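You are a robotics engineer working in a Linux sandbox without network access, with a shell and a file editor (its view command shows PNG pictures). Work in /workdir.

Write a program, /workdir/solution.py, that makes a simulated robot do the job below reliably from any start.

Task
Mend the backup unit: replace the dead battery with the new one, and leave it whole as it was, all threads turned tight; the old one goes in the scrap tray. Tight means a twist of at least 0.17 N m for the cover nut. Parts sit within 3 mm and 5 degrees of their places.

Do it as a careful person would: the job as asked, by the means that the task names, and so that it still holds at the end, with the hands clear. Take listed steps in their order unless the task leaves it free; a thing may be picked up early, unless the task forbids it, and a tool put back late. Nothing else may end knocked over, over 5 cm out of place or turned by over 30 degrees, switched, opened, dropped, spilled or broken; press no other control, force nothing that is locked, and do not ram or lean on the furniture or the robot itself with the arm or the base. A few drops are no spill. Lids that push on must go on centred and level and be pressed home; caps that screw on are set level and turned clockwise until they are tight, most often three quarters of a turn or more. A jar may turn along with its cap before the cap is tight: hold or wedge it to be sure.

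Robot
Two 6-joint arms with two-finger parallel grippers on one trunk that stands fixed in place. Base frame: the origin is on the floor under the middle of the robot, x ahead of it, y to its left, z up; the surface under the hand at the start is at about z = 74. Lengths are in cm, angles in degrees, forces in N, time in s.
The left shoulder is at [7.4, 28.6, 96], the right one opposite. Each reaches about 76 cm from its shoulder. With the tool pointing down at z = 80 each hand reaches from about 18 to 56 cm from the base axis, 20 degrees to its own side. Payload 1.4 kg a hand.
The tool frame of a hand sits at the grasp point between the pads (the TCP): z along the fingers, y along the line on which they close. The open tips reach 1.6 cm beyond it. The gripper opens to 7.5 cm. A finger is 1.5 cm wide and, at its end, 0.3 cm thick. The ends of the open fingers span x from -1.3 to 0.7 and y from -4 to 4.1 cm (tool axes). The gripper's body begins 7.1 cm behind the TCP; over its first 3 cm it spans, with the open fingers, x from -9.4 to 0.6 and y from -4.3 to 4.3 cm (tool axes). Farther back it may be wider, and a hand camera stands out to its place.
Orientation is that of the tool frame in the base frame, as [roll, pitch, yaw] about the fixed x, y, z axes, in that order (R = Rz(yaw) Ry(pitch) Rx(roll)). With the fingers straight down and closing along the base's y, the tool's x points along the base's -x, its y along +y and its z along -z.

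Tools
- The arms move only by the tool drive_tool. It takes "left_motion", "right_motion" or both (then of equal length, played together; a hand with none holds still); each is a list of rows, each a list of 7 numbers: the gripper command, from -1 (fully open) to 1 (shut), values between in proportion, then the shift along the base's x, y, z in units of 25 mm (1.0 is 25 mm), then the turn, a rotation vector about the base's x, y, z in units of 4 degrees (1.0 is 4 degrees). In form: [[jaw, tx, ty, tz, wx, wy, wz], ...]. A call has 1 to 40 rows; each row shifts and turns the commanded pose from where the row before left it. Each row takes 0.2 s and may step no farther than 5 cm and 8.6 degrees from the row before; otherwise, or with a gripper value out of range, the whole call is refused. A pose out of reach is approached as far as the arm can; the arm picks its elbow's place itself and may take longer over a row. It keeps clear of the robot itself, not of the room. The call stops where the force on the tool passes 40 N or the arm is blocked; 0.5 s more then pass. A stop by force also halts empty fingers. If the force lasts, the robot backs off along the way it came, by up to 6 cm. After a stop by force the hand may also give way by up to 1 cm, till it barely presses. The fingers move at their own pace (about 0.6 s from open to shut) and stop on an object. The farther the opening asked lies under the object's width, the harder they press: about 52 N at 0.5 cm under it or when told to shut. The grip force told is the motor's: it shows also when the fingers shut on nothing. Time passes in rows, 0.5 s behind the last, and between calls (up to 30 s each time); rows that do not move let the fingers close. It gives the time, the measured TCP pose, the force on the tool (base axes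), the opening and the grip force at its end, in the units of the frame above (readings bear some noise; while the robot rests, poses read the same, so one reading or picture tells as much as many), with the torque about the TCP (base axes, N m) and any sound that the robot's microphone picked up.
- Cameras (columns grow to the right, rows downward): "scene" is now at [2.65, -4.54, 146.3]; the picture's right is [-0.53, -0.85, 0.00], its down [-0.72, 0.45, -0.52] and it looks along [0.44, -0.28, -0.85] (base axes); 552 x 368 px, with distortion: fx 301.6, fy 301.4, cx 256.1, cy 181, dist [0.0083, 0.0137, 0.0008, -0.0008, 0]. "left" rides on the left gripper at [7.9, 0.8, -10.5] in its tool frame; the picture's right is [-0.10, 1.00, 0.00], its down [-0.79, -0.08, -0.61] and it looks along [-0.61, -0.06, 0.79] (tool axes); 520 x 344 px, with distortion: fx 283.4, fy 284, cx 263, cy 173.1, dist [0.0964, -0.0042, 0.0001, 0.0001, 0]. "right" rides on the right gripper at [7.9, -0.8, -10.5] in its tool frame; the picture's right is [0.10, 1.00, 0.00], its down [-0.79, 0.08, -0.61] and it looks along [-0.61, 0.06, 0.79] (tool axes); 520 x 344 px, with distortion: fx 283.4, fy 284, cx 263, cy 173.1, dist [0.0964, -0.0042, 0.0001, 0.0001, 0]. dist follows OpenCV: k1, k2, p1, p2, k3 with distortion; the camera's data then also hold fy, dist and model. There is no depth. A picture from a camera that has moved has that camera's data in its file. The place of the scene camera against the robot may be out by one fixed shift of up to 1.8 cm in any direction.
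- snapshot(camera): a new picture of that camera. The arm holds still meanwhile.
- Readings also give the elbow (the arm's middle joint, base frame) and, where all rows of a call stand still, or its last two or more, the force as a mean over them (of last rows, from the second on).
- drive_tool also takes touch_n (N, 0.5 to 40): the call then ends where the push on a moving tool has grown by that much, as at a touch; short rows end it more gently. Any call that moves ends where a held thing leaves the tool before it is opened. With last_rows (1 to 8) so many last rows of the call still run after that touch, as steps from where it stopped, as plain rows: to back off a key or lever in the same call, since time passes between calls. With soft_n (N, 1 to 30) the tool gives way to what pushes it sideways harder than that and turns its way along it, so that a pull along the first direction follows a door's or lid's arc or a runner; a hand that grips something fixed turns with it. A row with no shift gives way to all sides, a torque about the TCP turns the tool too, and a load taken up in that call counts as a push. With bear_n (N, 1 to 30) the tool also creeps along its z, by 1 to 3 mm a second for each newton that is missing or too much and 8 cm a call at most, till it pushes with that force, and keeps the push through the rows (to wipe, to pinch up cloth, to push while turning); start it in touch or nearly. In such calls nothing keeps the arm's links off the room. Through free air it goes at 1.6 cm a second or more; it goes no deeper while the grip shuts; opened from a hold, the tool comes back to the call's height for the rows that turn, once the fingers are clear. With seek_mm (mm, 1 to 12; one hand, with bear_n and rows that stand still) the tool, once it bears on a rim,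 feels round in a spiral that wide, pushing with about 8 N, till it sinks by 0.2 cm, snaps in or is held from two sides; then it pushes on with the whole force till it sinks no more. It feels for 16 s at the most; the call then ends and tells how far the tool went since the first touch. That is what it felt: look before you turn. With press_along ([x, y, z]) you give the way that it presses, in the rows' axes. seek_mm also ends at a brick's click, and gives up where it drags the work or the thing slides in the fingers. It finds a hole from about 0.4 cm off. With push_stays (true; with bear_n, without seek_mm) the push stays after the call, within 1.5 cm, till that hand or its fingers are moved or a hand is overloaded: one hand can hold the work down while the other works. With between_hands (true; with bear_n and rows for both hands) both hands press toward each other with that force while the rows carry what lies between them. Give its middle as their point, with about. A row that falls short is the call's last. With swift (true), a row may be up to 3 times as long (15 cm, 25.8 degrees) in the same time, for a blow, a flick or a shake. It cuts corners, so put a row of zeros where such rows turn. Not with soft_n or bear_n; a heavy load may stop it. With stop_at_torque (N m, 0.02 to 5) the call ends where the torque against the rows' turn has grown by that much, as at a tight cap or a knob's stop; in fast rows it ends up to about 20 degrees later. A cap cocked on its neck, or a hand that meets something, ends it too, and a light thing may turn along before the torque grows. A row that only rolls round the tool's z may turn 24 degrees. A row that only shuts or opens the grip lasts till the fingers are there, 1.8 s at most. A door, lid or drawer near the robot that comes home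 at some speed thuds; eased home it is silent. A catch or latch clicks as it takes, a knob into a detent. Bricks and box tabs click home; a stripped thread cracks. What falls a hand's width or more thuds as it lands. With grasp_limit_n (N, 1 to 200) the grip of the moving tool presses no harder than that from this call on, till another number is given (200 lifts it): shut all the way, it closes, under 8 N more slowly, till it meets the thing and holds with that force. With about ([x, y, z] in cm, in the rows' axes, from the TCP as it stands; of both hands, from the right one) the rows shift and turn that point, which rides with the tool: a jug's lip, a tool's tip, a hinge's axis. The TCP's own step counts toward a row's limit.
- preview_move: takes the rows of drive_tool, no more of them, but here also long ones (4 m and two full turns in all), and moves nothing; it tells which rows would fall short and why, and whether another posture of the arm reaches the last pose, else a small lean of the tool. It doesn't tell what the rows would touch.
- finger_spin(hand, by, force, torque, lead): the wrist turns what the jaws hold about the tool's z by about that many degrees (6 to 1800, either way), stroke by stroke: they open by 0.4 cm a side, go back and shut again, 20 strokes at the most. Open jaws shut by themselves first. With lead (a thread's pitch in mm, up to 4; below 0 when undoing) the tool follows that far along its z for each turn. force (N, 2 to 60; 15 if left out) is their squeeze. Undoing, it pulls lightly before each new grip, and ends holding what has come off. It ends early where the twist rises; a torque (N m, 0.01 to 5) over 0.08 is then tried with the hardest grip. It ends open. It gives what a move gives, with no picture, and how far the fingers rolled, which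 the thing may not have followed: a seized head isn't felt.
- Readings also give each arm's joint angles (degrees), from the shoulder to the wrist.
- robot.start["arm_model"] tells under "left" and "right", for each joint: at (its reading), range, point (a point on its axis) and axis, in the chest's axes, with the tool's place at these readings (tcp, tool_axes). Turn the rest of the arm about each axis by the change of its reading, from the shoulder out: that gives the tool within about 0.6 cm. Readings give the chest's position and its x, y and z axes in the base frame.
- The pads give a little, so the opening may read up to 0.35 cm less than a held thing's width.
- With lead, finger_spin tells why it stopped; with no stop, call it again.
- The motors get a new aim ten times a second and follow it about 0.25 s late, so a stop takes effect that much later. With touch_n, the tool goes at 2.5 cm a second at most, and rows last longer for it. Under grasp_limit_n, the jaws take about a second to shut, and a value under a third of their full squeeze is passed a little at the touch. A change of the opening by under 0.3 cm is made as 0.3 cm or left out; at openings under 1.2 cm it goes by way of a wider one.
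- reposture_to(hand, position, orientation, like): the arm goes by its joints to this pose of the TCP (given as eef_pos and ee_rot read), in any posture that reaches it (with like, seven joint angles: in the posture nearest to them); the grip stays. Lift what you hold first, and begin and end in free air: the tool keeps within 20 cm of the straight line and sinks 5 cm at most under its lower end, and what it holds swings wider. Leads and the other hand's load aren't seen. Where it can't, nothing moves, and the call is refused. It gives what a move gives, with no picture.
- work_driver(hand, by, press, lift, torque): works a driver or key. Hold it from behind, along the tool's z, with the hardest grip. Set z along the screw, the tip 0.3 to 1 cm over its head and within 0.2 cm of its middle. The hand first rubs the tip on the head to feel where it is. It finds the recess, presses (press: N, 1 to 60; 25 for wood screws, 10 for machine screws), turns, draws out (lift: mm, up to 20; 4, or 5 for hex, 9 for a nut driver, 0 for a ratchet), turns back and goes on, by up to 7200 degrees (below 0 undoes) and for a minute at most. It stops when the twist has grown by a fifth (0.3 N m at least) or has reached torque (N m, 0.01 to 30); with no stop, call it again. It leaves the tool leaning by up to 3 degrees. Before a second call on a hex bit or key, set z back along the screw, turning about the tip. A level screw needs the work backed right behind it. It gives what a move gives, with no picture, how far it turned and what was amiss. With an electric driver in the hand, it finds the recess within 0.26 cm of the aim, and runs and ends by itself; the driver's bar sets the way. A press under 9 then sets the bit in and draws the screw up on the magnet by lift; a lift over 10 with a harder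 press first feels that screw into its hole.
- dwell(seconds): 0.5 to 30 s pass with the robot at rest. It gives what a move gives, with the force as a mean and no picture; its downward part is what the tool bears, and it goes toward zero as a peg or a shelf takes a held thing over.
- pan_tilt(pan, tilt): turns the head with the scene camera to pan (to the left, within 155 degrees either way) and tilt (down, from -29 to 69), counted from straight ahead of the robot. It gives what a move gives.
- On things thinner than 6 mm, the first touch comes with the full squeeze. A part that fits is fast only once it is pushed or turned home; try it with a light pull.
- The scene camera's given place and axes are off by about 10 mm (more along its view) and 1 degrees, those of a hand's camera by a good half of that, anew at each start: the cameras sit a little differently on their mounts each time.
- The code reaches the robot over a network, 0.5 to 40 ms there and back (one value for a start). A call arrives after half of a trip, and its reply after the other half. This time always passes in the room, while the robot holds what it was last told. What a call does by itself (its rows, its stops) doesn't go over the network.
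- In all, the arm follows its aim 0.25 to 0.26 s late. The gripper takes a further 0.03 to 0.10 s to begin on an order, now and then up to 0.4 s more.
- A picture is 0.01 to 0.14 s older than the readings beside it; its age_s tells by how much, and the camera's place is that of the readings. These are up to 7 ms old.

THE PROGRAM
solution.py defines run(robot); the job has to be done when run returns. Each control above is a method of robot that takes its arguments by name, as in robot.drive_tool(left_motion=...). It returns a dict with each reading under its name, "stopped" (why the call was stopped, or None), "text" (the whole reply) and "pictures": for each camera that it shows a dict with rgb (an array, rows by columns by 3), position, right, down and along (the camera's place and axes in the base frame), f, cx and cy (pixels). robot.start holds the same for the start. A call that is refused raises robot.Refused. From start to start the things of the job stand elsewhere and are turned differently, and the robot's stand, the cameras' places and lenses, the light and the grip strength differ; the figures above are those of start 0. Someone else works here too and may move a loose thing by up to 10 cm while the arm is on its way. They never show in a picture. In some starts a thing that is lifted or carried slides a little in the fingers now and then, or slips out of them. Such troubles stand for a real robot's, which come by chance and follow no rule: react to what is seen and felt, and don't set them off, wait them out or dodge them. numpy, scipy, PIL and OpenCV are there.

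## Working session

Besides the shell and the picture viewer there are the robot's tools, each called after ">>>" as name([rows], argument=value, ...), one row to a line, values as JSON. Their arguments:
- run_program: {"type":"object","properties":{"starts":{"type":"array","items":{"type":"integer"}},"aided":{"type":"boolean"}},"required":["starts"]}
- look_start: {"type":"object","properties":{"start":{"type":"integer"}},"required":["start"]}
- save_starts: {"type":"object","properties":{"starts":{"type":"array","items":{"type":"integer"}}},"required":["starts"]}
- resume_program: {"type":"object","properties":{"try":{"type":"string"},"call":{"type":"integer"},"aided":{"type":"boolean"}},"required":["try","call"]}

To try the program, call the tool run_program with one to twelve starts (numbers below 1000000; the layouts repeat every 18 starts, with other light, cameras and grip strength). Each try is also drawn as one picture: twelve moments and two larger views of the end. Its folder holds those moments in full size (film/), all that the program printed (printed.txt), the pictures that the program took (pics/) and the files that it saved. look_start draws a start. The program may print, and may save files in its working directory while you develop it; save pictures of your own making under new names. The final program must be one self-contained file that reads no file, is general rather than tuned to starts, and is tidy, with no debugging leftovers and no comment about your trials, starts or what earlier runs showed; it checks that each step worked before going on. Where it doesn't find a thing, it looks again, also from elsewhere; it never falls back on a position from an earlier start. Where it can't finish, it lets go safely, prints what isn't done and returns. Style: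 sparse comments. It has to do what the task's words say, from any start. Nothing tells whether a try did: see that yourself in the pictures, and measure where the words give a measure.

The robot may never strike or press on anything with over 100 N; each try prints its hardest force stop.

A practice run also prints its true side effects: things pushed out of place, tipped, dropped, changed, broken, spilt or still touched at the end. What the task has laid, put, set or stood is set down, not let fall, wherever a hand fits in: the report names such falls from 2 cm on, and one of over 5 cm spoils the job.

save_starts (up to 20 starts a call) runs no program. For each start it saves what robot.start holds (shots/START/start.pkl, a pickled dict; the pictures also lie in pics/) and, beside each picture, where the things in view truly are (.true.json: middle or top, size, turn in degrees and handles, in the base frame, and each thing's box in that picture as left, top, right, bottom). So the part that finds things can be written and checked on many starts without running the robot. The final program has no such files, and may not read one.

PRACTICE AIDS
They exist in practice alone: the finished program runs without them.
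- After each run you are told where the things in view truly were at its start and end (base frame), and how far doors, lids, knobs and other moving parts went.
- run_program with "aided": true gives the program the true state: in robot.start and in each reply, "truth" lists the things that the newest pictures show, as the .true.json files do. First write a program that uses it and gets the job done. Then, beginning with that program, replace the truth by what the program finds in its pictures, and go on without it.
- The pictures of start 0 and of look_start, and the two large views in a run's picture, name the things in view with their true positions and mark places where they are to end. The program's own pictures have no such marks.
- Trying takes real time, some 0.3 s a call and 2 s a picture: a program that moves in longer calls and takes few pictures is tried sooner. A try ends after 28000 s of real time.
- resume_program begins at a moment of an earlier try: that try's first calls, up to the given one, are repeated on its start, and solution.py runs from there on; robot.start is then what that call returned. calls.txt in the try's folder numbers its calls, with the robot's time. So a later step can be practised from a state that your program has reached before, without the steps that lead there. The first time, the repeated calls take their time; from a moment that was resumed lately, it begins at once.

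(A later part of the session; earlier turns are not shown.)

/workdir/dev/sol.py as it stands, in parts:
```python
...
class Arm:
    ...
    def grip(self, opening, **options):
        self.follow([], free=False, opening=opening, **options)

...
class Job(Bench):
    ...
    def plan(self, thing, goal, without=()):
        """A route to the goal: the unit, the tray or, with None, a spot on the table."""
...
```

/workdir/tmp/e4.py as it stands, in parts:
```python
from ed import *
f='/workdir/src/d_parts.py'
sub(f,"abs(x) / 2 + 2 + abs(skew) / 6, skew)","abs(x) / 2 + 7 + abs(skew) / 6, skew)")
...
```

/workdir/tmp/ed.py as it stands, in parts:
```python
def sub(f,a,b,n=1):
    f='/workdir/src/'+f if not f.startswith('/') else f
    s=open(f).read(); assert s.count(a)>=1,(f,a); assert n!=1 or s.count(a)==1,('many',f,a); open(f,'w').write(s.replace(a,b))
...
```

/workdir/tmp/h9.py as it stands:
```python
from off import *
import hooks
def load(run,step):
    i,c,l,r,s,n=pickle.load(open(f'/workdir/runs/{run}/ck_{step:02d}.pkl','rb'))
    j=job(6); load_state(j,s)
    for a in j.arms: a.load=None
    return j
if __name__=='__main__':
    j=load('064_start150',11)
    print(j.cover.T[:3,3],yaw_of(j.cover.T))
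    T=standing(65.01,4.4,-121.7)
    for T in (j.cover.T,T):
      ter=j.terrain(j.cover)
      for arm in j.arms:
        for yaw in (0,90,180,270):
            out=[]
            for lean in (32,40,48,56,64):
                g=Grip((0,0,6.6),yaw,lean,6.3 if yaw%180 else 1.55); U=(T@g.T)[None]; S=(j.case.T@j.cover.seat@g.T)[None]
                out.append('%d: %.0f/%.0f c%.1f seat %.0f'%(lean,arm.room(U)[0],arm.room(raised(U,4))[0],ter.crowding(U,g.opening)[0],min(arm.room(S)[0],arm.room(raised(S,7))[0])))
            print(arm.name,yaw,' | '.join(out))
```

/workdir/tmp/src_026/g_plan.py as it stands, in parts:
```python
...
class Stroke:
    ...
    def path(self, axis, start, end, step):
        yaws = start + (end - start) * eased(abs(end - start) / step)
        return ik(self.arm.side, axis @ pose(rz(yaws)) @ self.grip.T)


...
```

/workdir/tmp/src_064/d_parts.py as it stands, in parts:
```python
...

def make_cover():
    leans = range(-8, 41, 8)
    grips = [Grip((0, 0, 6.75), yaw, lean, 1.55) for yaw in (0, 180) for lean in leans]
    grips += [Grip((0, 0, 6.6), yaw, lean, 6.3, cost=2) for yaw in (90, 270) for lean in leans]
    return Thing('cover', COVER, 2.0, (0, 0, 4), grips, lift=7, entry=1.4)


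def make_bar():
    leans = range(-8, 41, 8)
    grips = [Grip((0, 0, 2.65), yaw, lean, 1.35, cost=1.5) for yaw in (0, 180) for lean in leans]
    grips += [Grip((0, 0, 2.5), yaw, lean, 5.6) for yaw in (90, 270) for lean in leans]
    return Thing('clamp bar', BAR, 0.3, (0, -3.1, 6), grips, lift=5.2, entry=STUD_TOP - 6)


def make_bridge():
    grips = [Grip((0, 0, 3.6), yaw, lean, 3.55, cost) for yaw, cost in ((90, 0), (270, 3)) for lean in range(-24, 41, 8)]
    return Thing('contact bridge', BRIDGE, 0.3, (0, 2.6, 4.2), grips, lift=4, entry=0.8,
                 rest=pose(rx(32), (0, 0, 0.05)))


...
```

```bash
cd /workdir; for r in 057 061 064; do for d in runs/${r}_start*; do grep -h -E "TROUBLE|DROPPED" $d/log.txt | sed -E 's/^[0-9]+ [0-9]+ //; s/\[.*//' | sort -u; done; done | sort | uniq -c | sort -rn; for r in 057 061 064; do for d in runs/${r}_start*; do echo -n "$(basename $d): "; grep -h -E "TROUBLE|DROPPED|=== STEP" $d/log.txt | awk '/=== STEP/{s=$5;next}{ $1="";$2=""; sub(/\[.*/,""); gsub(/TROUBLE the | is not where it was/,""); printf "s%s%s;", s, $0}' | cut -c1-170; echo; done; done | grep -v '^$'
```

```text
      5 TROUBLE the new battery is not where it was
      3 TROUBLE the new battery is not fitted
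      3 TROUBLE the fingers are held off the new battery
      2 TROUBLE the new battery is out of reach
      2 TROUBLE the dead battery is not where it was
      2 TROUBLE the cover is not where it was
      2 TROUBLE in fit the new battery does not go in
      2 DROPPED dead battery 
      2 DROPPED cover 
      1 TROUBLE there is no way to move the cover
      1 TROUBLE the left nut is not where it was
      1 TROUBLE the left nut has moved
      1 TROUBLE the dead battery has moved
      1 TROUBLE the clamp bar is not where it was
      1 TROUBLE the clamp bar is not fitted
      1 TROUBLE in fit the new battery does not go home
      1 TROUBLE in fit the clamp bar does not go home
      1 DROPPED new battery 
057_start112: 
057_start113: 
057_start114: 
057_start115: 
057_start116: s1  new battery;s1  new battery is out of reach;s1  new battery;s1  new battery is out of reach;s1  new battery is out of reach;s1  new battery is out of reach;
057_start117: 
057_start118: 
057_start119: 
057_start122: s1  fingers are held off the new battery;s1  fingers are held off the new battery;s10  TROUBLE in fit the clamp bar does not go home;s10  clamp bar is not fitted;
057_start124: 
057_start125: s8  DROPPED new battery ;s8  new battery;s8  fingers are held off the new battery;s8  fingers are held off the new battery;s8  fingers are held off the new battery;s8  ne
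057_start129: 
061_start130: 
061_start131: 
061_start132: 
061_start133: 
061_start134: 
061_start135: 
061_start136: s2  left nut;
061_start137: s8  TROUBLE in fit the new battery does not go in;s8  new battery is not fitted;
061_start138: s8  TROUBLE in fit the new battery does not go home;s8  new battery is not fitted;
061_start139: 
061_start140: s8  TROUBLE in fit the new battery does not go in;s8  new battery is not fitted;s12  left nut has moved;s12  left nut has moved;
061_start141: s1  new battery;s8  new battery is out of reach;s8  new battery is out of reach;s8  fingers are held off the new battery;s8  fingers are held off the new battery;
064_start142: 
064_start143: s10  clamp bar;
064_start144: 
064_start145: 
064_start146: s1  new battery;
064_start147: 
064_start148: 
064_start149: s7  DROPPED dead battery ;s7  dead battery;s7  dead battery has moved;
064_start150: s1  new battery;s11  DROPPED cover ;s11  cover;s11  TROUBLE there is no way to move the cover;s11  TROUBLE there is no way to move the cover;s11  TROUBLE there is no way 
064_start151: 
064_start152: 
064_start153: s7  DROPPED dead battery ;s7  dead battery;s11  DROPPED cover ;s11  cover;
```

```bash
cd /workdir; cat > tmp/e1.py <<'EOF'
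from ed import *
sub('d_parts.py',"""def make_cover():
    leans = range(-8, 41, 8)""","""def make_cover():
    leans = range(-8, 57, 8)""")
sub('d_parts.py',"""def make_bar():
    leans = range(-8, 41, 8)""","""def make_bar():
    leans = range(-8, 57, 8)""")
sub('d_parts.py',"for lean in range(-24, 41, 8)]","for lean in range(-24, 57, 8)]")
EOF
cd tmp; python e1.py; cd ..; python build.py; cd tmp; cat > h10.py <<'EOF'
from h9 import *
import sys
sol.log=lambda *a:None
for run in sorted(glob.glob('/workdir/runs/06[14]_start*')):
    run=os.path.basename(run); st=int(run.split('start')[1]); out=[]
    if st<136: continue
    for step,name,goal in ((4,'cover',None),(5,'bar',None),(6,'bridge',None),(9,'bridge',1),(10,'bar',1),(11,'cover',1)):
        j=load(run,step); r=j.plan(getattr(j,name),goal and j.case)
        out.append(name[:3]+' '+'+'.join('%s%d'%(l.arm.name[0],l.grip.lean) for l in r)+' c%.1f'%r[0].cost)
    print(st%18,*out,sep=' | ')
EOF
python h10.py
```

```text
2095 lines
10 | cov l24 c3.9 | bar l32 c4.7 | bri l16 c4.7 | bri l16 c2.5 | bar l32 c2.9 | cov l24 c2.1
11 | cov l32 c7.2 | bar l8 c3.9 | bri l8 c3.7 | bri l8 c1.5 | bar l8 c1.6 | cov l32 c4.3
12 | cov l24 c3.9 | bar l32 c4.6 | bri l16 c4.6 | bri l16 c2.5 | bar l32 c2.9 | cov l24 c2.1
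13 | cov l32 c4.5 | bar l8 c4.5 | bri l8 c4.4 | bri l8 c2.4 | bar l8 c2.1 | cov l32 c2.4
14 | cov l48 c10.8 | bar l32 c6.7 | bri l24 c7.6 | bri l24 c2.9 | bar l32 c2.7 | cov l40 c4.6
15 | cov l8 c4.9 | bar l8 c4.4 | bri l8 c3.9 | bri l8 c1.8 | bar l8 c1.5 | cov l8 c1.8
16 | cov l32 c5.9 | bar l24 c4.6 | bri l8 c3.6 | bri l8 c1.8 | bar l16 c1.9 | cov l40 c2.7
17 | cov l40 c5.0 | bar l24 c5.1 | bri l8 c5.0 | bri l8 c3.0 | bar l24 c2.0 | cov l40 c2.8
0 | cov r24 c4.0 | bar r32 c5.6 | bri r0 c5.7 | bri r0 c2.8 | bar r32 c3.7 | cov r24 c2.1
1 | cov l32 c7.3 | bar l8 c3.3 | bri l8 c4.2 | bri l8 c2.5 | bar l8 c1.6 | cov l32 c4.4
2 | cov l24 c3.9 | bar l32 c4.3 | bri l16 c3.9 | bri l16 c2.2 | bar l32 c2.6 | cov l24 c2.1
3 | cov l40 c5.3 | bar l24 c5.0 | bri l24 c5.2 | bri l24 c3.2 | bar l24 c2.0 | cov l40 c2.8
4 | cov l32 c4.5 | bar l24 c4.1 | bri l8 c4.0 | bri l8 c1.7 | bar l24 c2.2 | cov l32 c2.8
5 | cov l40 c5.6 | bar l32 c5.5 | bri l24 c5.4 | bri l24 c2.9 | bar l32 c2.8 | cov l40 c3.2
6 | cov l48 c9.6 | bar l24 c4.7 | bri l24 c4.5 | bri l24 c2.7 | bar l24 c1.9 | cov l40 c7.0
7 | cov l24 c4.6 | bar l16 c4.6 | bri l24 c4.6 | bri l24 c3.0 | bar l16 c2.0 | cov l24 c2.3
8 | cov l32 c4.4 | bar l16 c5.1 | bri l24 c5.5 | bri l24 c3.3 | bar l24 c2.4 | cov l32 c2.4
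9 | cov l40 c6.6 | bar l32 c4.1 | bri l8 c5.1 | bri l8 c1.7 | bar l32 c2.4 | cov l40 c2.9
```

>>> resume_program(try="064_start150", call=432, aided=true)

```text
start 150: the program ran to its end; ended at 1203 s after 257 calls; force stops 0; side effects: none; picture: runs/065_start150/film.png
truly, at the start (base frame, cm): backup unit case middle [55.4, 23.2, 78.9], turned -117.0 degrees; new battery middle [71.9, -11.1, 76.8], turned -25.0 degrees; backup unit cover middle [55.4, 23.2, 81.5], turned -117.0 degrees; cover nut middle [55.9, 31.0, 83.6], turned -117.0 degrees; cover nut middle [49.4, 18.2, 83.6], turned -117.0 degrees; scrap tray top [52.9, -24.1, 74.4], turned -107.0 degrees; scrap tray middle [52.9, -24.1, 75.7], turned -107.0 degrees
truly, at the end (base frame, cm): backup unit case middle [55.2, 23.2, 78.9], turned -116.0 degrees; backup unit cover middle [55.0, 23.2, 81.5], turned -116.0 degrees; cover nut middle [55.5, 31.1, 83.6], turned -121.0 degrees; cover nut middle [49.3, 18.1, 83.6], turned -125.0 degrees; dead battery middle [51.9, -24.1, 77.2], turned 163.0 degrees
The battery is replaced and the unit is closed.
```

```bash
cd /workdir; grep -v -E "snap|travel| do |wrench" runs/065_start150/log.txt | cut -c1-170 | head -50
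```

```text
432 726 restored /workdir/runs/064_start150/ck_11.pkl
432 726 === STEP 11 fit the cover cpu 0
432 726 route cover l x0.0 yaw90 lean40/0 ->(55,23,-115) c7.0
434 728 see backup unit 0.40 fit 0.82 271 like 0.76 [-0.01  0.07  0.11  0.46  0.58 -0.44] err [0.14 0.14 0.16 0.24]
437 732 see cover 0.40 fit 0.90 306 like 0.86 [-0.   -0.01  0.32 -0.34 -0.2   0.02] err [0.27 0.04 0.3  0.28]
439 735 reach cover [-0.02 -0.01  0.06 -0.44 -0.26  0.02]
440 736 closed 6.36 [-0.04  0.04  0.21  0.08  0.16  0.2 ]
441 738 STOPPED stopped in row 8 (left hand): the held thing left the tool; the commanded pose is now the measured one
441 738 lift cover [-0.59  0.34 -1.4   0.86  2.27  0.12] [-1.9  0.6 -0.1]
442 738 DROPPED cover [  9.98 -18.94   1.73  -1.11  -2.51  -4.08]
444 740 TROUBLE the cover is not where it was
450 745 fallen cover 0.75 (array([65.63,  4.37, 74.2 ]), array([  -0.08,   -0.61, -113.12]), array([12.65, 17.41, -3.8 ,  0.4 , -0.33,  2.64]), array([ 0.32,  0.1 ,  0.18
450 745 route cover l x0.0 yaw90 lean48/0 ->(55,23,-116) c7.3
452 778 see backup unit 0.40 fit 0.68 165 like 0.80 [-0.03  0.06  0.14  0.42  0.54  0.12] err [0.17 0.15 0.19 0.36]
455 782 see cover 0.40 fit 0.97 244 like 0.87 [-0.01 -0.04  0.34 -0.44 -0.25 -0.09] err [ 0.31  0.06  0.32 -0.21]
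457 785 reach cover [-0.11 -0.09 -0.03 -0.22  0.58  0.09]
458 786 closed 6.32 [ 0.08  0.19  0.32 -0.2  -0.79 -0.05]
459 788 lift cover [-0.12 -0.06 -0.53  0.4   0.42 -0.03] [ 2.4 -0.8 -5. ]
460 788 gauge cover fit 0.86 240 in tool [ 0.15  0.   -0.07 -0.01  0.52 -0.37] width 6.32 [191.64 166.61 166.63]
462 792 gauge cover fit 0.86 240 in tool [ 0.01 -0.   -0.01  0.01  0.03  0.02] width 6.32 [193.89 168.61 168.61]
464 794 gauge cover fit 0.86 240 in tool [-0.    0.    0.01 -0.   -0.01 -0.01] width 6.32 [195.78 170.4  170.38]
465 795 nudged [ 0.17 -0.12  2.12 -0.11 -0.06  0.04]
466 796 nudged [ 0.16 -0.06  2.03  0.07 -0.02 -0.03]
467 797 nudged [ 0.16 -0.06  2.03  0.07 -0.02 -0.03]
468 797 nudged [ 0.16 -0.06  2.03  0.07 -0.02 -0.03]
468 797 above cover 0 (0, 0) [ 0.16 -0.06  2.03  0.07 -0.02 -0.03]
469 799 landed [-0.33  0.01  0.58  0.08  0.75 -0.07] [ 1.2 -0.4  0.9]
471 802 press cover 3 [ 0.04  0.01  0.04 -0.04  0.07 -0.05] [ 2.5 -1.   4.7]
472 803 press cover 6 [ 0.02  0.05 -0.    0.08  0.1  -0.01] [-0.7 -0.3  8.2]
476 806 see backup unit 0.40 fit 0.99 229 like 0.90 [-0.18  0.01  0.03  0.04 -0.1  -0.14] err [-0.01  0.15  0.08  0.23]
476 806 seat cover 0.99 [ 0.    0.01 -0.   -0.02  0.   -0.  ]
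476 806 === STEP 12 tighten the left nut cpu 43
476 806 stroke left 30 -305 -180 -245
479 810 see left nut 0.40 fit 0.89 77 like 0.85 [ 0.02 -0.05  0.1   0.03 -0.01 -0.01] err [-0.01  0.36  0.1  84.6 ]
480 812 reach left nut [ 0.02 -0.11 -0.02  0.08 -0.06 -0.11]
481 813 closed 2.24 [ -0.03   0.1    0.05  -0.24   0.17 -44.8 ]
482 815 lift left nut [ 0.03  0.11  0.07  0.05  0.07 -0.05] [ 0.4 -0.3 -2.9]
483 815 gauge left nut fit 0.86 46 in tool [-0.06 -0.   -0.1  -0.04 -0.04  0.05] width 2.24 [40.37 34.8  35.06]
485 817 gauge left nut fit 0.76 46 in tool [ 0.   -0.   -0.01 -0.02  0.09  0.03] width 2.24 [36.34 31.95 31.93]
485 817 see backup unit 0.40 fit 0.91 296 like 0.86 [ 0.04  0.12  0.04  0.16 -0.12  0.1 ] err [0.02 0.25 0.09 0.33]
487 819 gauge left nut fit 0.85 46 in tool [ 0.    0.    0.   -0.03 -0.11  0.03] width 2.24 [40.42 35.14 35.13]
487 819 see backup unit 0.40 fit 0.89 236 like 0.84 [-0.09 -0.04  0.09  0.03 -0.02 -0.08] err [-0.07  0.21  0.14  0.25]
488 820 nudged [ 0.03  0.04  1.67  0.19 -0.03 -0.1 ]
489 821 nudged [-0.04 -0.04  1.41 -0.14  0.29 -0.02]
490 822 nudged [-0.12 -0.05  1.38 -0.19  0.45 -0.18]
491 822 nudged [-0.12 -0.01  1.39 -0.06  0.44 -0.32]
491 822 above left nut 0 (0, 0) [-0.12 -0.01  1.39 -0.06  0.44 -0.32]
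492 824 landed [ 0.04  0.03  0.57 -0.02  0.01  0.08] [-0.7  0.3  2.4]
493 825 closed 2.28 [  0.01   0.03   0.57   0.01  -0.03 115.09]
498 834 closed 2.18 [   0.06    0.05    0.49    0.51    0.09 -179.98]
```

>>> run_program(starts=[168,158,154,155,156,157,159,160,161,162,163,169], aided=true)

```text
start 168: the program ran to its end; ended at 1093 s after 619 calls; force stops 0; side effects: none; picture: runs/066_start168/film.png
truly, at the start (base frame, cm): backup unit case middle [55.4, 23.2, 78.9], turned -117.0 degrees; new battery middle [71.9, -11.1, 76.8], turned -25.0 degrees; backup unit cover middle [55.4, 23.2, 81.5], turned -117.0 degrees; cover nut middle [55.9, 31.0, 83.6], turned -117.0 degrees; cover nut middle [49.4, 18.2, 83.6], turned -117.0 degrees; scrap tray top [52.9, -24.1, 74.4], turned -107.0 degrees; scrap tray middle [52.9, -24.1, 75.7], turned -107.0 degrees
truly, at the end (base frame, cm): backup unit case middle [55.2, 23.2, 78.9], turned -116.0 degrees; backup unit cover middle [55.1, 23.2, 81.5], turned -116.0 degrees; cover nut middle [55.6, 31.0, 83.6], turned -49.0 degrees; cover nut middle [49.3, 18.1, 83.6], turned -127.0 degrees; dead battery middle [52.2, -24.1, 77.2], turned 164.0 degrees
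The battery is replaced and the unit is closed.

start 158: the program ran to its end; ended at 771 s after 488 calls; force stops 0; side effects: none; picture: runs/066_start158/film.png
truly, at the start (base frame, cm): backup unit case middle [55.3, 17.8, 78.9], turned -112.0 degrees; new battery middle [73.0, -1.5, 76.8], turned -92.0 degrees; backup unit cover middle [55.3, 17.8, 81.5], turned -112.0 degrees; cover nut middle [55.1, 25.6, 83.6], turned -112.0 degrees; cover nut middle [49.7, 12.3, 83.6], turned -112.0 degrees; scrap tray top [63.1, -17.1, 74.4], turned -88.0 degrees
truly, at the end (base frame, cm): backup unit case middle [55.2, 17.8, 78.9], turned -112.0 degrees; new battery middle [53.1, 18.5, 77.6], turned -112.0 degrees; clamp bar middle [52.2, 18.9, 81.2], turned -112.0 degrees; backup unit cover middle [73.9, 30.2, 77.5], turned -90.0 degrees; contact bridge middle [56.1, 17.4, 80.3], turned -112.0 degrees; cover nut middle [54.1, 60.0, 74.8], turned -113.0 degrees; cover nut middle [55.0, 45.0, 74.8], turned -83.0 degrees; dead battery middle [61.0, -16.2, 77.2], turned 152.0 degrees
Stopped: there is no way to move the cover. Not done: fit the cover; tighten the left nut; tighten the right nut; clear the hands.

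start 154: the program ran to its end; ended at 1139 s after 634 calls; force stops 0; side effects: none; picture: runs/066_start154/film.png
truly, at the start (base frame, cm): backup unit case middle [53.8, 20.4, 78.9], turned -148.0 degrees; new battery middle [59.6, 0.3, 76.8], turned -72.0 degrees; backup unit cover middle [53.8, 20.4, 81.5], turned -148.0 degrees; cover nut middle [58.3, 26.8, 83.6], turned -148.0 degrees; cover nut middle [46.1, 19.2, 83.6], turned -148.0 degrees; scrap tray top [42.3, -15.9, 74.4], turned -84.0 degrees; scrap tray middle [42.3, -15.9, 75.7], turned -84.0 degrees
truly, at the end (base frame, cm): backup unit case middle [53.7, 20.5, 78.9], turned -147.0 degrees; backup unit cover middle [53.5, 20.5, 81.5], turned -147.0 degrees; cover nut middle [58.1, 27.0, 83.6], turned 91.0 degrees; cover nut middle [46.0, 19.2, 83.6], turned -89.0 degrees; dead battery middle [41.9, -16.0, 77.2], turned 166.0 degrees; folded orange t-shirt middle [50.7, -42.7, 76.9], turned -89.0 degrees; folded orange t-shirt middle [52.5, -43.4, 74.9], turned -91.0 degrees
The battery is replaced and the unit is closed.

start 155: the program ran to its end; ended at 984 s after 543 calls; force stops 0; side effects: none; picture: runs/066_start155/film.png
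truly, at the start (base frame, cm): backup unit case middle [42.2, 29.3, 78.9], turned -112.0 degrees; new battery middle [54.7, -5.0, 76.8], turned 151.0 degrees; backup unit cover middle [42.2, 29.3, 81.5], turned -112.0 degrees; cover nut middle [42.0, 37.1, 83.6], turned -112.0 degrees; cover nut middle [36.6, 23.8, 83.6], turned -112.0 degrees; scrap tray top [47.3, -23.1, 74.4], turned -67.0 degrees; scrap tray middle [47.3, -23.1, 75.7], turned -67.0 degrees; folded orange t-shirt middle [45.7, -52.7, 76.9], turned -89.0 degrees; folded orange t-shirt middle [47.5, -53.4, 74.9], turned -91.0 degrees; screen cloth middle [48.2, 65.2, 74.3], its own corners [[38.7, 54.5, 74.3], [58.4, 55.6, 74.3], [57.3, 75.4, 74.3], [37.6, 74.3, 74.3]], 100% lying open; orange t-shirt middle [77.7, -48.4, 78.8], its own corners (two of the hem, then the upper outer ends) [[68.3, -49.2, 74.8], [78.7, -46.4, 74.6], [69.7, -61.3, 75.6], [70.8, -42.4, 74.5]], the middle of its top edge [88.8, -51.6, 74.8], 12% lying open
truly, at the end (base frame, cm): backup unit case middle [42.2, 29.3, 78.9], turned -113.0 degrees; backup unit cover middle [42.2, 29.2, 81.5], turned -113.0 degrees; cover nut middle [42.1, 37.1, 83.6], turned -61.0 degrees; cover nut middle [36.5, 23.8, 83.6], turned -61.0 degrees; dead battery middle [46.2, -23.5, 77.2], turned -158.0 degrees; folded orange t-shirt middle [45.7, -52.7, 76.9], turned -89.0 degrees; folded orange t-shirt middle [47.5, -53.4, 74.9], turned -91.0 degrees; screen cloth middle [48.2, 65.2, 74.3], its own corners [[38.7, 54.5, 74.3], [58.4, 55.6, 74.3], [57.3, 75.4, 74.3], [37.6, 74.3, 74.3]], 100% lying open
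The battery is replaced and the unit is closed.

start 156: the program ran to its end; ended at 628 s after 372 calls; force stops 0; side effects: none; picture: runs/066_start156/film.png
truly, at the start (base frame, cm): backup unit case middle [48.0, 23.2, 78.9], turned -36.0 degrees; new battery middle [59.6, -4.9, 76.8], turned -94.0 degrees; backup unit cover middle [48.0, 23.2, 81.5], turned -36.0 degrees; cover nut middle [40.3, 25.0, 83.6], turned -36.0 degrees; cover nut middle [52.0, 16.5, 83.6], turned -36.0 degrees; scrap tray middle [50.7, -20.4, 75.7], turned -96.0 degrees
truly, at the end (base frame, cm): backup unit case middle [48.0, 23.2, 78.9], turned -36.0 degrees; new battery middle [46.6, 21.5, 77.6], turned -36.0 degrees; clamp bar middle [65.1, 34.8, 75.2], turned -90.0 degrees; backup unit cover middle [47.3, 45.0, 77.5], turned 1.0 degrees; contact bridge middle [48.6, 24.0, 80.2], turned -37.0 degrees; cover nut middle [33.8, 16.9, 74.8], turned 0.0 degrees; cover nut middle [55.2, 4.9, 74.8], turned -43.0 degrees; dead battery middle [50.3, -20.5, 77.2], turned 174.0 degrees; folded orange t-shirt middle [50.7, -47.7, 76.9], turned -89.0 degrees; folded orange t-shirt middle [52.5, -48.4, 74.9], turned -91.0 degrees
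Stopped: there is no way to move the clamp bar. Not done: fit the clamp bar; fit the cover; tighten the left nut; tighten the right nut; clear the hands.

start 157: the program ran to its end; ended at 970 s after 497 calls; force stops 0; side effects: none; picture: runs/066_start157/film.png
truly, at the start (base frame, cm): backup unit case middle [50.9, 18.8, 78.9], turned -74.0 degrees; new battery middle [68.5, 0.2, 76.8], turned -119.0 degrees; backup unit cover middle [50.9, 18.8, 81.5], turned -74.0 degrees; cover nut middle [45.9, 24.8, 83.6], turned -74.0 degrees; cover nut middle [49.9, 11.0, 83.6], turned -74.0 degrees; scrap tray top [60.0, -21.7, 74.4], turned -92.0 degrees; scrap tray middle [60.0, -21.7, 75.7], turned -92.0 degrees
truly, at the end (base frame, cm): backup unit case middle [50.9, 18.8, 78.9], turned -74.0 degrees; new battery middle [72.2, 0.4, 76.8], turned -160.0 degrees; backup unit cover middle [50.9, 18.8, 81.5], turned -74.0 degrees; cover nut middle [45.9, 24.8, 83.6], turned -74.0 degrees; cover nut middle [49.9, 11.0, 83.6], turned -74.0 degrees; scrap tray top [60.0, -21.7, 74.4], turned -92.0 degrees
Stopped: the new battery is out of reach. Not done: bring the new battery within reach; take off the left nut; take off the right nut; take off the cover; take off the clamp bar; take off the contact bridge; put the dead battery in the scrap tray; fit the new battery; fit the contact bridge; fit the clamp bar; fit the cover; tighten the left nut; tighten the right nut; clear the hands.

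start 159: the program ran to its end; ended at 993 s after 553 calls; force stops 0; side effects: none; picture: runs/066_start159/film.png
truly, at the start (base frame, cm): backup unit case middle [46.5, 18.6, 78.9], turned -97.0 degrees; new battery middle [69.4, 9.7, 76.8], turned -44.0 degrees; backup unit cover middle [46.5, 18.6, 81.5], turned -97.0 degrees; cover nut middle [44.3, 26.1, 83.6], turned -97.0 degrees; cover nut middle [42.5, 11.8, 83.6], turned -97.0 degrees; scrap tray top [66.8, -13.0, 74.4], turned -50.0 degrees
truly, at the end (base frame, cm): backup unit case middle [46.5, 18.6, 78.9], turned -97.0 degrees; backup unit cover middle [46.4, 18.6, 81.5], turned -97.0 degrees; cover nut middle [44.4, 26.1, 83.6], turned -40.0 degrees; cover nut middle [42.5, 11.8, 83.6], turned -131.0 degrees; dead battery middle [66.4, -12.9, 77.2], turned -150.0 degrees; screen cloth middle [9.2, 59.0, 74.3], its own corners [[10.1, 44.7, 74.3], [23.2, 59.4, 74.3], [8.4, 72.7, 74.3], [-4.7, 57.9, 74.3]], 100% lying open
The battery is replaced and the unit is closed.

start 160: the program ran to its end; ended at 154 s after 65 calls; force stops 0; side effects: none; picture: runs/066_start160/film.png
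truly, at the start (base frame, cm): backup unit case middle [48.7, 30.8, 78.9], turned -122.0 degrees; new battery middle [63.7, -7.1, 76.8], turned -77.0 degrees; backup unit cover middle [48.7, 30.8, 81.5], turned -122.0 degrees; cover nut middle [49.9, 38.5, 83.6], turned -122.0 degrees; cover nut middle [42.2, 26.4, 83.6], turned -122.0 degrees; scrap tray top [47.1, -17.4, 74.4], turned -99.0 degrees; scrap tray middle [47.1, -17.4, 75.7], turned -99.0 degrees
truly, at the end (base frame, cm): backup unit case middle [48.7, 30.8, 78.9], turned -122.0 degrees; new battery middle [58.1, -7.7, 76.1], turned -137.0 degrees; backup unit cover middle [48.7, 30.8, 81.5], turned -122.0 degrees; cover nut middle [49.9, 38.5, 83.6], turned -122.0 degrees; cover nut middle [42.2, 26.4, 83.6], turned -122.0 degrees; scrap tray top [46.9, -18.4, 74.4], turned -103.0 degrees; folded orange t-shirt middle [55.7, -47.7, 76.9], turned -89.0 degrees
Stopped: the new battery is out of reach. Not done: bring the new battery within reach; take off the left nut; take off the right nut; take off the cover; take off the clamp bar; take off the contact bridge; put the dead battery in the scrap tray; fit the new battery; fit the contact bridge; fit the clamp bar; fit the cover; tighten the left nut; tighten the right nut; clear the hands.

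start 161: the program ran to its end; ended at 1118 s after 610 calls; force stops 0; side effects: none; picture: runs/066_start161/film.png
truly, at the start (base frame, cm): backup unit case middle [52.5, 19.7, 78.9], turned -72.0 degrees; new battery middle [71.9, -8.2, 76.8], turned 147.0 degrees; backup unit cover middle [52.5, 19.7, 81.5], turned -72.0 degrees; cover nut middle [47.3, 25.6, 83.6], turned -72.0 degrees; cover nut middle [51.7, 11.9, 83.6], turned -72.0 degrees; scrap tray top [53.6, -26.1, 74.4], turned -88.0 degrees; scrap tray middle [53.6, -26.1, 75.7], turned -88.0 degrees
truly, at the end (base frame, cm): backup unit case middle [52.5, 19.7, 78.9], turned -72.0 degrees; backup unit cover middle [52.4, 19.8, 81.5], turned -72.0 degrees; cover nut middle [47.4, 25.7, 83.6], turned -26.0 degrees; cover nut middle [51.7, 11.9, 83.6], turned -76.0 degrees; dead battery middle [52.6, -26.3, 77.2], turned 2.0 degrees
The battery is replaced and the unit is closed.

start 162: the program ran to its end; ended at 1119 s after 660 calls; force stops 0; side effects: none; picture: runs/066_start162/film.png
truly, at the start (base frame, cm): backup unit case middle [49.4, -6.7, 78.9], turned -157.0 degrees; new battery middle [31.5, -49.3, 76.8], turned 148.0 degrees; backup unit cover middle [49.4, -6.7, 81.5], turned -157.0 degrees; cover nut middle [54.8, -1.0, 83.6], turned -157.0 degrees; cover nut middle [41.6, -6.6, 83.6], turned -157.0 degrees; scrap tray middle [14.4, -50.8, 75.7], turned -140.0 degrees; backup unit leaflet middle [47.0, -58.8, 87.3], turned -135.0 degrees
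truly, at the end (base frame, cm): backup unit case middle [49.4, -6.6, 78.9], turned -157.0 degrees; new battery middle [48.5, -4.7, 77.6], turned -157.0 degrees; clamp bar middle [48.2, -3.8, 81.2], turned -157.0 degrees; backup unit cover middle [49.3, -6.7, 81.5], turned -157.0 degrees; contact bridge middle [49.8, -7.6, 80.3], turned -157.0 degrees; cover nut middle [54.8, -1.0, 83.6], turned -134.0 degrees; cover nut middle [41.5, -6.5, 83.6], turned -50.0 degrees; dead battery middle [14.3, -50.3, 77.2], turned 131.0 degrees; scrap tray middle [14.4, -50.8, 75.7], turned -140.0 degrees; backup unit leaflet middle [47.0, -58.8, 87.3], turned -135.0 degrees; folded orange t-shirt middle [-5.0, -69.6, 76.9], turned -134.0 degrees; folded orange t-shirt middle [-4.2, -71.3, 74.9], turned -136.0 degrees
The battery is replaced and the unit is closed.

start 163: the program ran to its end; ended at 1012 s after 560 calls; force stops 0; side effects: none; picture: runs/066_start163/film.png
truly, at the start (base frame, cm): backup unit case middle [49.9, 37.2, 78.9], turned -91.0 degrees; new battery middle [58.3, 1.0, 76.8], turned -102.0 degrees; backup unit cover middle [49.9, 37.2, 81.5], turned -91.0 degrees; cover nut middle [47.0, 44.4, 83.6], turned -91.0 degrees; cover nut middle [46.7, 30.0, 83.6], turned -91.0 degrees; scrap tray top [50.8, -18.9, 74.4], turned -72.0 degrees; scrap tray middle [50.8, -18.9, 75.7], turned -72.0 degrees
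truly, at the end (base frame, cm): backup unit case middle [50.0, 37.1, 78.9], turned -91.0 degrees; backup unit cover middle [49.9, 37.2, 81.5], turned -91.0 degrees; cover nut middle [47.0, 44.4, 83.6], turned -30.0 degrees; cover nut middle [46.7, 30.0, 83.6], turned -68.0 degrees; dead battery middle [46.1, -20.2, 77.2], turned 118.0 degrees; scrap tray top [50.8, -18.9, 74.4], turned -72.0 degrees; folded orange t-shirt middle [50.7, -47.7, 76.9], turned -89.0 degrees; folded orange t-shirt middle [52.5, -48.4, 74.9], turned -91.0 degrees
The battery is replaced and the unit is closed.

start 169: the program ran to its end; ended at 103 s after 48 calls; force stops 0; side effects: none; picture: runs/066_start169/film.png
truly, at the start (base frame, cm): backup unit case middle [49.1, 10.2, 78.9], turned -73.0 degrees; new battery middle [73.8, 11.2, 76.8], turned -47.0 degrees; backup unit cover middle [49.1, 10.2, 81.5], turned -73.0 degrees; cover nut middle [44.0, 16.1, 83.6], turned -73.0 degrees; cover nut middle [48.3, 2.4, 83.6], turned -73.0 degrees; scrap tray top [70.2, -7.0, 74.4], turned -34.0 degrees; screen cloth middle [16.2, 59.0, 74.3], its own corners [[17.2, 44.7, 74.3], [30.3, 59.4, 74.3], [15.5, 72.7, 74.3], [2.4, 57.9, 74.3]], 100% lying open; screwdriver middle [36.4, 74.2, 75.1], turned -135.0 degrees
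truly, at the end (base frame, cm): backup unit case middle [49.1, 10.2, 78.9], turned -73.0 degrees; new battery middle [73.8, 11.2, 76.8], turned -47.0 degrees; backup unit cover middle [49.1, 10.2, 81.5], turned -73.0 degrees; cover nut middle [44.0, 16.1, 83.6], turned -73.0 degrees; cover nut middle [48.3, 2.4, 83.6], turned -73.0 degrees; scrap tray top [70.2, -7.0, 74.4], turned -34.0 degrees; screen cloth middle [16.2, 59.0, 74.3], its own corners [[17.2, 44.7, 74.3], [30.3, 59.4, 74.3], [15.5, 72.7, 74.3], [2.4, 57.9, 74.3]], 100% lying open; screwdriver middle [36.4, 74.2, 75.1], turned -135.0 degrees; charger box middle [3.5, -79.2, 75.8], turned -131.0 degrees
Stopped: the new battery is out of reach. Not done: bring the new battery within reach; take off the left nut; take off the right nut; take off the cover; take off the clamp bar; take off the contact bridge; put the dead battery in the scrap tray; fit the new battery; fit the contact bridge; fit the clamp bar; fit the cover; tighten the left nut; tighten the right nut; clear the hands.
```

```bash
cd /workdir; python tmp/sm.py 066_start169 | cut -c1-200 | head -30; python tmp/sm.py 066_start160 | cut -c1-200 | head -50
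```

```text
## 066_start169
 s0 44 86 see scrap tray 0.40 fit 0.43 353 like 0.64 [ 1.1 -0.43 0.33 0.5 0.32 -0.81] err [ -0.36 -0.32 0.33 -178.81]
 s0 44 86 see scrap tray 1.50 fit 0.46 356 like 0.64 [ 2.33 0.12 -0.42 -0.19 -1.87 -0.86] err [ 0.81 0.24 -0.37 -178.87]
 s0 47 96 see new battery 0.40 fit 0.87 423 like 0.82 [ 1.6 0.13 0.15 0.06 -0.34 0.17] err [0.37 0.16 0.15 0.26]
 s1 47 96 route new battery NONE
 s1 47 96 route new battery NONE
 s1 47 96 TROUBLE the new battery is out of reach
 s1 47 96 route new battery NONE
 s1 47 96 route new battery NONE
 s1 47 96 TROUBLE the new battery is out of reach
 s1 47 96 route new battery NONE
 s1 47 96 route new battery NONE
 s1 47 96 TROUBLE the new battery is out of reach
 s1 47 96 route new battery NONE
 s1 47 96 route new battery NONE
 s1 47 96 TROUBLE the new battery is out of reach
 s1 47 96 route new battery NONE
 s1 47 96 route new battery NONE
 s1 47 96 TROUBLE the new battery is out of reach
 s1 47 96 route new battery NONE
 s1 47 96 route new battery NONE
 s1 47 96 TROUBLE the new battery is out of reach
## 066_start160
 s1 55 100 gauge new battery fit 0.53 159 in tool [ 0.58 -0.01 0.64 -3.46 -0. 0.51] width 4.37 [70.59]
 s1 56 107 STOPPED stopped in row 15 (right hand): the held thing left the tool; the commanded pose is now the measured one
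 s1 56 107 DROPPED new battery [ 7.92 -34.1 9.16 -1.62 -3.91 -23.74]
 s1 58 109 TROUBLE the new battery is not where it was
 s1 64 118 route new battery NONE
 s1 64 118 route new battery NONE
 s1 64 118 TROUBLE the new battery is out of reach
 s1 64 118 route new battery NONE
 s1 64 118 route new battery NONE
 s1 64 118 TROUBLE the new battery is out of reach
 s1 64 118 route new battery NONE
 s1 64 118 route new battery NONE
 s1 64 118 TROUBLE the new battery is out of reach
 s1 64 118 route new battery NONE
 s1 64 118 route new battery NONE
 s1 64 118 TROUBLE the new battery is out of reach
 s1 64 118 route new battery NONE
 s1 64 118 route new battery NONE
 s1 64 118 TROUBLE the new battery is out of reach
```

```bash
cd /workdir; python tmp/sm.py 066_start156 | cut -c1-200 | head -30; python tmp/sm.py 066_start158 | cut -c1-200 | head -50
```

```text
## 066_start156
 s7 289 507 gauge dead battery fit 0.45 161 in tool [-0.1 -0.01 0.07 -0.24 -0.63 -0.05] width 4.28 [59.28 57.66 56.89]
 s8 330 578 gauge new battery fit 0.52 182 in tool [ 0. -0. 0. 0.03 -0.14 -0.05] width 4.28 [77.36 66.53 66.96]
 s8 332 580 gauge new battery fit 0.54 170 in tool [-0.02 -0. 0.02 0.02 -0.08 -0.1 ] width 4.28 [76.41 66.35 64.94]
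 s10 371 624 route clamp bar NONE
 s10 371 624 TROUBLE there is no way to move the clamp bar
 s10 371 624 route clamp bar NONE
 s10 371 624 TROUBLE there is no way to move the clamp bar
 s10 371 624 route clamp bar NONE
 s10 371 624 TROUBLE there is no way to move the clamp bar
 s10 371 624 route clamp bar NONE
 s10 371 624 TROUBLE there is no way to move the clamp bar
 s10 371 624 route clamp bar NONE
 s10 371 624 TROUBLE there is no way to move the clamp bar
 s10 371 624 route clamp bar NONE
 s10 371 624 TROUBLE there is no way to move the clamp bar
## 066_start158
 s0 44 80 see scrap tray 0.40 fit 0.54 264 like 0.51 [ 1.15 -0.71 0. -0.23 0.25 1.7 ] err [-0.16 0.05 0. 0.04]
 s0 44 80 see scrap tray 1.50 fit 0.65 275 like 0.51 [ 1.69 -0.7 -0.01 -0.35 0.01 1.78] err [ 0.37 0.06 -0.01 0.12]
 s0 46 82 see new battery 0.40 fit 0.77 421 like 0.79 [ 1.24 0.27 0.2 -0.28 0.5 1.3 ] err [0.34 0.28 0.2 0.35]
 s1 46 82 route new battery NONE
 s1 46 82 route new battery NONE
 s1 46 82 push right [69.84 -5.19 78.27] [66.28 -5.71 78.27] [ 29. 75. 54. -2. 107. -78.] expect [70.79 -2.17] -109.04
 s1 51 92 pushed 8.06 [-0.19 0.04 -0.2 -0.09 0.44 0.09] [-6. -1.7 9.3]
 s1 52 94 pushed [ 3.56 -0.98] 0.87 [-0.2 0.09 -0.3 ] [7.8 2.9 4.3]
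 s1 54 96 pushed [ 3.38 -0.97] 1.75 [-0.17 0.08 -0.3 ] [8.1 2.9 4.4]
 s1 56 98 pushed [ 3.32 -0.93] 2.67 [-0.18 0.02 -0.29] [10. 4.1 3. ]
 s1 58 100 pushed [ 3.51 -1.16] 3.36 [-0.12 0.06 -0.35] [6.8 2.5 4.4]
 s1 64 108 pushed to [71.5 -1.96] -104.37
 s1 64 108 route new battery NONE
 s1 64 108 route new battery NONE
 s1 64 108 push right [67.24 -5.5 78.27] [63.65 -5.23 78.27] [ 31. 70. 65. -7. 110. -75.] expect [68.82 -2.31] -121.75
 s1 69 117 pushed 8.06 [-0.2 -0.08 -0.16 -0.41 0.37 -0.58] [-7.7 -4.3 9. ]
 s1 70 119 pushed [ 3.74 -0.96] 0.81 [-0.24 0.07 -0.36] [ 2.1 -0.2 6.1]
 s1 72 121 pushed [ 3.59 -1.06] 1.60 [-0.15 0.05 -0.31] [7.1 2.5 4.9]
 s1 74 123 pushed [ 3.65 -1.13] 2.32 [-0.18 0.07 -0.32] [7.5 2.6 3.9]
 s1 76 124 pushed [ 3.68 -1.17] 3.00 [-0.15 0.05 -0.34] [7.4 2.5 5.1]
 s1 78 126 pushed [ 3.72 -1.22] 3.63 [-0.24 0.06 -0.29] [7.1 2.1 4.7]
 s1 84 134 pushed to [69.29 -2.53] -120.97
 s3 279 480 route right nut NONE
 s4 295 503 TROUBLE the left arm does not reach
 s6 318 537 route contact bridge NONE
 s6 331 556 gauge contact bridge fit 0.44 148 in tool [-0.02 -0.01 0.11 -0.1 1.3 0.1 ] width 3.50 [54.29 47.38 47.06]
 s8 379 628 gauge new battery fit 0.50 155 in tool [-0. -0.01 -0.01 0.08 0.04 -0.54] width 4.28 [68.19 58.02 58.28]
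 s8 381 631 gauge new battery fit 0.40 157 in tool [-0.02 0. 0.02 -0. -0. 0.02] width 4.28 [38.5 33.78 33.35]
 s9 400 655 gauge contact bridge fit 0.44 157 in tool [-0.22 -0. -0.08 -0.17 1.7 0.47] width 3.50 [57.84 50.3 49.86]
 s9 413 672 TROUBLE the left arm does not reach
 s10 440 704 see clamp bar 0.40 fit 0.48 231 like 0.77 [ 0.02 -0.07 0.36 0.03 -0.26 -0.31] err [-0.22 0.47 0.35 -0.9 ]
 s10 440 704 see clamp bar 1.50 fit 0.48 231 like 0.77 [ 0.02 -0.1 0.37 0.19 -0.36 0.04] err [-0.23 0.43 0.36 -0.55]
 s10 457 729 TROUBLE in fit the clamp bar does not go home
 s10 465 739 TROUBLE the clamp bar is not fitted
 s11 487 766 route cover NONE
 s11 487 766 TROUBLE there is no way to move the cover
 s11 487 766 route cover NONE
 s11 487 766 TROUBLE there is no way to move the cover
 s11 487 766 route cover NONE
 s11 487 766 TROUBLE there is no way to move the cover
 s11 487 766 route cover NONE
 s11 487 766 TROUBLE there is no way to move the cover
 s11 487 766 route cover NONE
 s11 487 766 TROUBLE there is no way to move the cover
 s11 487 766 route cover NONE
 s11 487 766 TROUBLE there is no way to move the cover
```

```bash
cd /workdir; grep -E " route | see (clamp|cover)|=== STEP" runs/066_start156/log.txt | cut -c1-200 | head -40; echo; grep -E " route | see (clamp|cover)|=== STEP|TROUBLE" runs/066_start158/log.txt | cut -c1-200 | uniq | head -60
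```

```text
0 0 === STEP 0 find the things cpu 0
46 79 === STEP 1 bring the new battery within reach cpu 14
46 79 route new battery r x0.0 yaw180 lean48/0 ->(40,-1,-105) c13.6 ; l x0.0 yaw-0 lean20/0 ->(47,22,-37) c13.6
61 104 route new battery l x0.0 yaw-0 lean20/0 ->(47,22,-37) c2.3
61 104 route dead battery l x0.0 yaw-0 lean30/0 ->(36,-16,-90) c11.4 ; r x0.0 yaw180 lean10/0 ->(51,-20,174) c11.4
61 104 route cover l x0.0 yaw-0 lean24/0 ->(48,46,0) c4.1
61 104 === STEP 2 take off the left nut cpu 22
124 245 route left nut l x-0.1 yaw0 lean15/0 ->(34,17,-60) c2.9
132 258 === STEP 3 take off the right nut cpu 23
224 420 route right nut l x0.1 yaw0 lean30/0 ->(56,5,-15) c2.6
232 430 === STEP 4 take off the cover cpu 25
232 430 route cover l x0.0 yaw-0 lean24/0 ->(48,46,0) c4.1
248 451 see cover 0.40 fit 0.96 325 like 0.78 [ 0.03  0.03 -0.01  0.13 -0.21  0.05] err [ 0.75  0.58 -0.03 -0.87]
248 451 === STEP 5 take off the clamp bar cpu 26
248 451 route clamp bar l x0.0 yaw90 lean40/0 ->(66,35,-90) c4.8
263 473 see clamp bar 0.40 fit 0.72 233 like 0.86 [ 0.24  0.04  0.09 -0.1  -0.31 -0.42] err [ 1.06  0.37  0.08 -0.36]
263 473 === STEP 6 take off the contact bridge cpu 28
263 473 route contact bridge l x0.0 yaw90 lean16/0 ->(64,11,-75) c4.8
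281 495 === STEP 7 put the dead battery in the scrap tray cpu 29
281 495 route dead battery l x0.0 yaw-0 lean30/0 ->(36,-16,-90) c11.4 ; r x0.0 yaw180 lean10/0 ->(51,-20,174) c11.4
297 519 route dead battery r x0.0 yaw180 lean10/0 ->(51,-20,174) c2.9
319 554 === STEP 8 fit the new battery cpu 33
319 554 route new battery l x0.0 yaw-0 lean20/0 ->(47,22,-37) c2.3
344 592 === STEP 9 fit the contact bridge cpu 36
344 592 route contact bridge l x0.0 yaw90 lean16/0 ->(50,26,-37) c2.5
371 624 === STEP 10 fit the clamp bar cpu 39
371 624 route clamp bar NONE
371 624 route clamp bar NONE
371 624 route clamp bar NONE
371 624 route clamp bar NONE
371 624 route clamp bar NONE
371 624 route clamp bar NONE

0 0 === STEP 0 find the things cpu 0
46 82 === STEP 1 bring the new battery within reach cpu 14
46 82 route new battery NONE
64 108 route new battery NONE
84 134 route new battery r x3.0 yaw180 lean55/0 ->(56,-1,165) c18.2 ; l x0.0 yaw180 lean30/0 ->(53,19,-111) c18.2
102 158 route new battery l x0.0 yaw180 lean30/0 ->(53,19,-111) c3.5
102 158 route dead battery l x0.0 yaw180 lean30/0 ->(62,47,180) c20.7 ; l x3.0 yaw180 lean55/0 ->(61,-16,152) c20.7
102 158 route cover l x0.0 yaw90 lean56/0 ->(75,28,-105) c13.6
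102 158 === STEP 2 take off the left nut cpu 22
189 317 route left nut l x-0.0 yaw0 lean30/0 ->(54,60,45) c3.8
197 328 === STEP 3 take off the right nut cpu 24
279 480 route right nut NONE
279 480 route right nut l x-0.0 yaw-0 lean15/0 ->(56,46,0) c3.5
287 492 === STEP 4 take off the cover cpu 26
287 492 route cover l x0.0 yaw90 lean56/0 ->(75,28,-105) c13.6
295 503 TROUBLE the left arm does not reach
295 503 route cover l x0.0 yaw90 lean56/0 ->(74,30,-90) c5.5
303 515 see cover 0.40 fit 0.95 226 like 0.86 [ 0.3   0.01  0.31  0.14 -0.16  0.06] err [0.22 0.43 0.29 0.28]
303 515 === STEP 5 take off the clamp bar cpu 27
303 515 route clamp bar l x0.0 yaw90 lean40/0 ->(51,71,-90) c9.3
318 537 see clamp bar 0.40 fit 0.50 233 like 0.79 [-0.    0.14  0.33  0.21 -0.21 -0.62] err [-0.24  0.53  0.32 -0.59]
318 537 see clamp bar 1.50 fit 0.50 233 like 0.79 [-0.01  0.14  0.34  0.21 -0.37 -0.63] err [-0.24  0.53  0.33 -0.6 ]
318 537 === STEP 6 take off the contact bridge cpu 28
318 537 route contact bridge NONE
318 537 route contact bridge l x0.0 yaw90 lean24/0 ->(66,50,-75) c4.9
337 563 === STEP 7 put the dead battery in the scrap tray cpu 30
337 563 route dead battery l x-1.5 yaw180 lean48/0 ->(63,58,180) c26.8 ; l x3.0 yaw180 lean55/0 ->(61,-16,152) c26.8
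352 589 route dead battery l x3.0 yaw180 lean55/0 ->(61,-16,152) c13.0
370 615 === STEP 8 fit the new battery cpu 34
370 615 route new battery l x0.0 yaw180 lean30/0 ->(53,19,-111) c3.5
391 642 === STEP 9 fit the contact bridge cpu 36
391 642 route contact bridge l x0.0 yaw90 lean16/0 ->(58,17,-111) c4.5
413 672 TROUBLE the left arm does not reach
413 672 route contact bridge l x0.0 yaw90 lean32/0 ->(58,17,-111) c2.2
437 698 === STEP 10 fit the clamp bar cpu 41
437 698 route clamp bar l x0.0 yaw90 lean48/0 ->(53,19,-111) c5.4
440 704 see clamp bar 0.40 fit 0.48 231 like 0.77 [ 0.02 -0.07  0.36  0.03 -0.26 -0.31] err [-0.22  0.47  0.35 -0.9 ]
440 704 see clamp bar 1.50 fit 0.48 231 like 0.77 [ 0.02 -0.1   0.37  0.19 -0.36  0.04] err [-0.23  0.43  0.36 -0.55]
457 729 TROUBLE in fit the clamp bar does not go home
457 729 route clamp bar l x0.0 yaw90 lean48/0 ->(62,2,-105) c3.4
465 739 see clamp bar 0.40 fit 0.63 175 like 0.83 [ 0.1  -0.12  0.2   0.1   0.06  0.35] err [0.36 0.01 0.19 1.21]
465 739 TROUBLE the clamp bar is not fitted
465 739 route clamp bar l x0.0 yaw90 lean40/0 ->(53,19,-111) c6.0
468 742 see clamp bar 0.40 fit 0.67 178 like 0.83 [ 0.01  0.02  0.15  0.1   0.07 -0.33] err [0.38 0.03 0.14 0.89]
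487 766 === STEP 11 fit the cover cpu 47
487 766 route cover NONE
487 766 TROUBLE there is no way to move the cover
487 766 route cover NONE
487 766 TROUBLE there is no way to move the cover
487 766 route cover NONE
487 766 TROUBLE there is no way to move the cover
487 766 route cover NONE
487 766 TROUBLE there is no way to move the cover
487 766 route cover NONE
487 766 TROUBLE there is no way to move the cover
487 766 route cover NONE
487 766 TROUBLE there is no way to move the cover
```

```bash
cd /workdir; grep -A40 "=== STEP 1 " runs/066_start160/log.txt | cut -c1-220 | head -36
```

```text
44 82 === STEP 1 bring the new battery within reach cpu 14
44 82 route new battery r x0.0 yaw180 lean30/24 ->(50,2,-165) c20.8 ; l x0.0 yaw180 lean20/0 ->(47,32,-122) c20.8
46 91 travel right 0 2 [ 18.  68.  42.  44.  62. -85.] miss [ 0.03 -0.25  0.74 -0.16  0.16  0.02]
47 91 snap 15 right
47 91 see new battery 0.40 fit 0.88 202 like 0.85 [-0.15  0.21 -0.13 -0.44  0.1  -0.23] err [ 0.2   0.31 -0.13  0.13]
52 96 reach new battery [-0.03 -0.05 -0.02 -0.    0.1  -0.1 ]
53 98 closed 4.40 [ 0.31  0.27  0.97  0.04 -0.85  0.17]
54 100 lift new battery [ 0.07  0.02  0.14  0.1  -0.3  -0.03] [-1.3  1.  -7.9]
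55 100 snap 16 right
55 100 gauge new battery fit 0.53 159 in tool [ 0.58 -0.01  0.64 -3.46 -0.    0.51] width 4.37 [70.59]
55 100 route new battery r x-0.2 yaw179 lean30/24 ->(50,0,180) c7.1 ; l x0.0 yaw180 lean20/0 ->(47,32,-122) c7.1
56 107 STOPPED stopped in row 15 (right hand): the held thing left the tool; the commanded pose is now the measured one
56 107 travel right 2 2 [ 39.  53.  64.  41. 111.  36.] miss [ -6.67  -3.12  -6.09  -0.72 -15.18 -39.2 ]
56 107 DROPPED new battery [  7.92 -34.1    9.16  -1.62  -3.91 -23.74]
58 109 TROUBLE the new battery is not where it was
59 111 travel right 0 0 [30. 29. 82. 49. 90.  0.] miss [ 0.02 -0.18  0.69 -0.71  0.15  0.06]
60 111 snap 17 right
61 113 travel right 0 0 [ 44.  44.  51.  74. 107.  57.] miss [ 0.02  0.59 -1.37  1.08 -0.21 -0.22]
62 113 snap 18 right
63 118 travel right 0 0 [ 16.  43.  52.  74.  73. -57.] miss [-0.04  0.1   0.01 -0.17 -0.28  0.17]
64 118 snap 19 right
64 118 fallen new battery 0.12 (array([67.69, -9.38, 74.2 ]), array([32.23, 26.98, 82.31]), array([  23.93,   39.7 ,   -0.6 ,    9.94,  -50.81, -144.52]), array([  11.32,   -1.9 ,    0.3 , -137.85]))
64 118 route new battery NONE
64 118 route new battery NONE
64 118 TROUBLE the new battery is out of reach
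64 118 route new battery NONE
64 118 route new battery NONE
64 118 TROUBLE the new battery is out of reach
64 118 route new battery NONE
64 118 route new battery NONE
64 118 TROUBLE the new battery is out of reach
64 118 route new battery NONE
64 118 route new battery NONE
64 118 TROUBLE the new battery is out of reach
64 118 route new battery NONE
64 118 route new battery NONE
```

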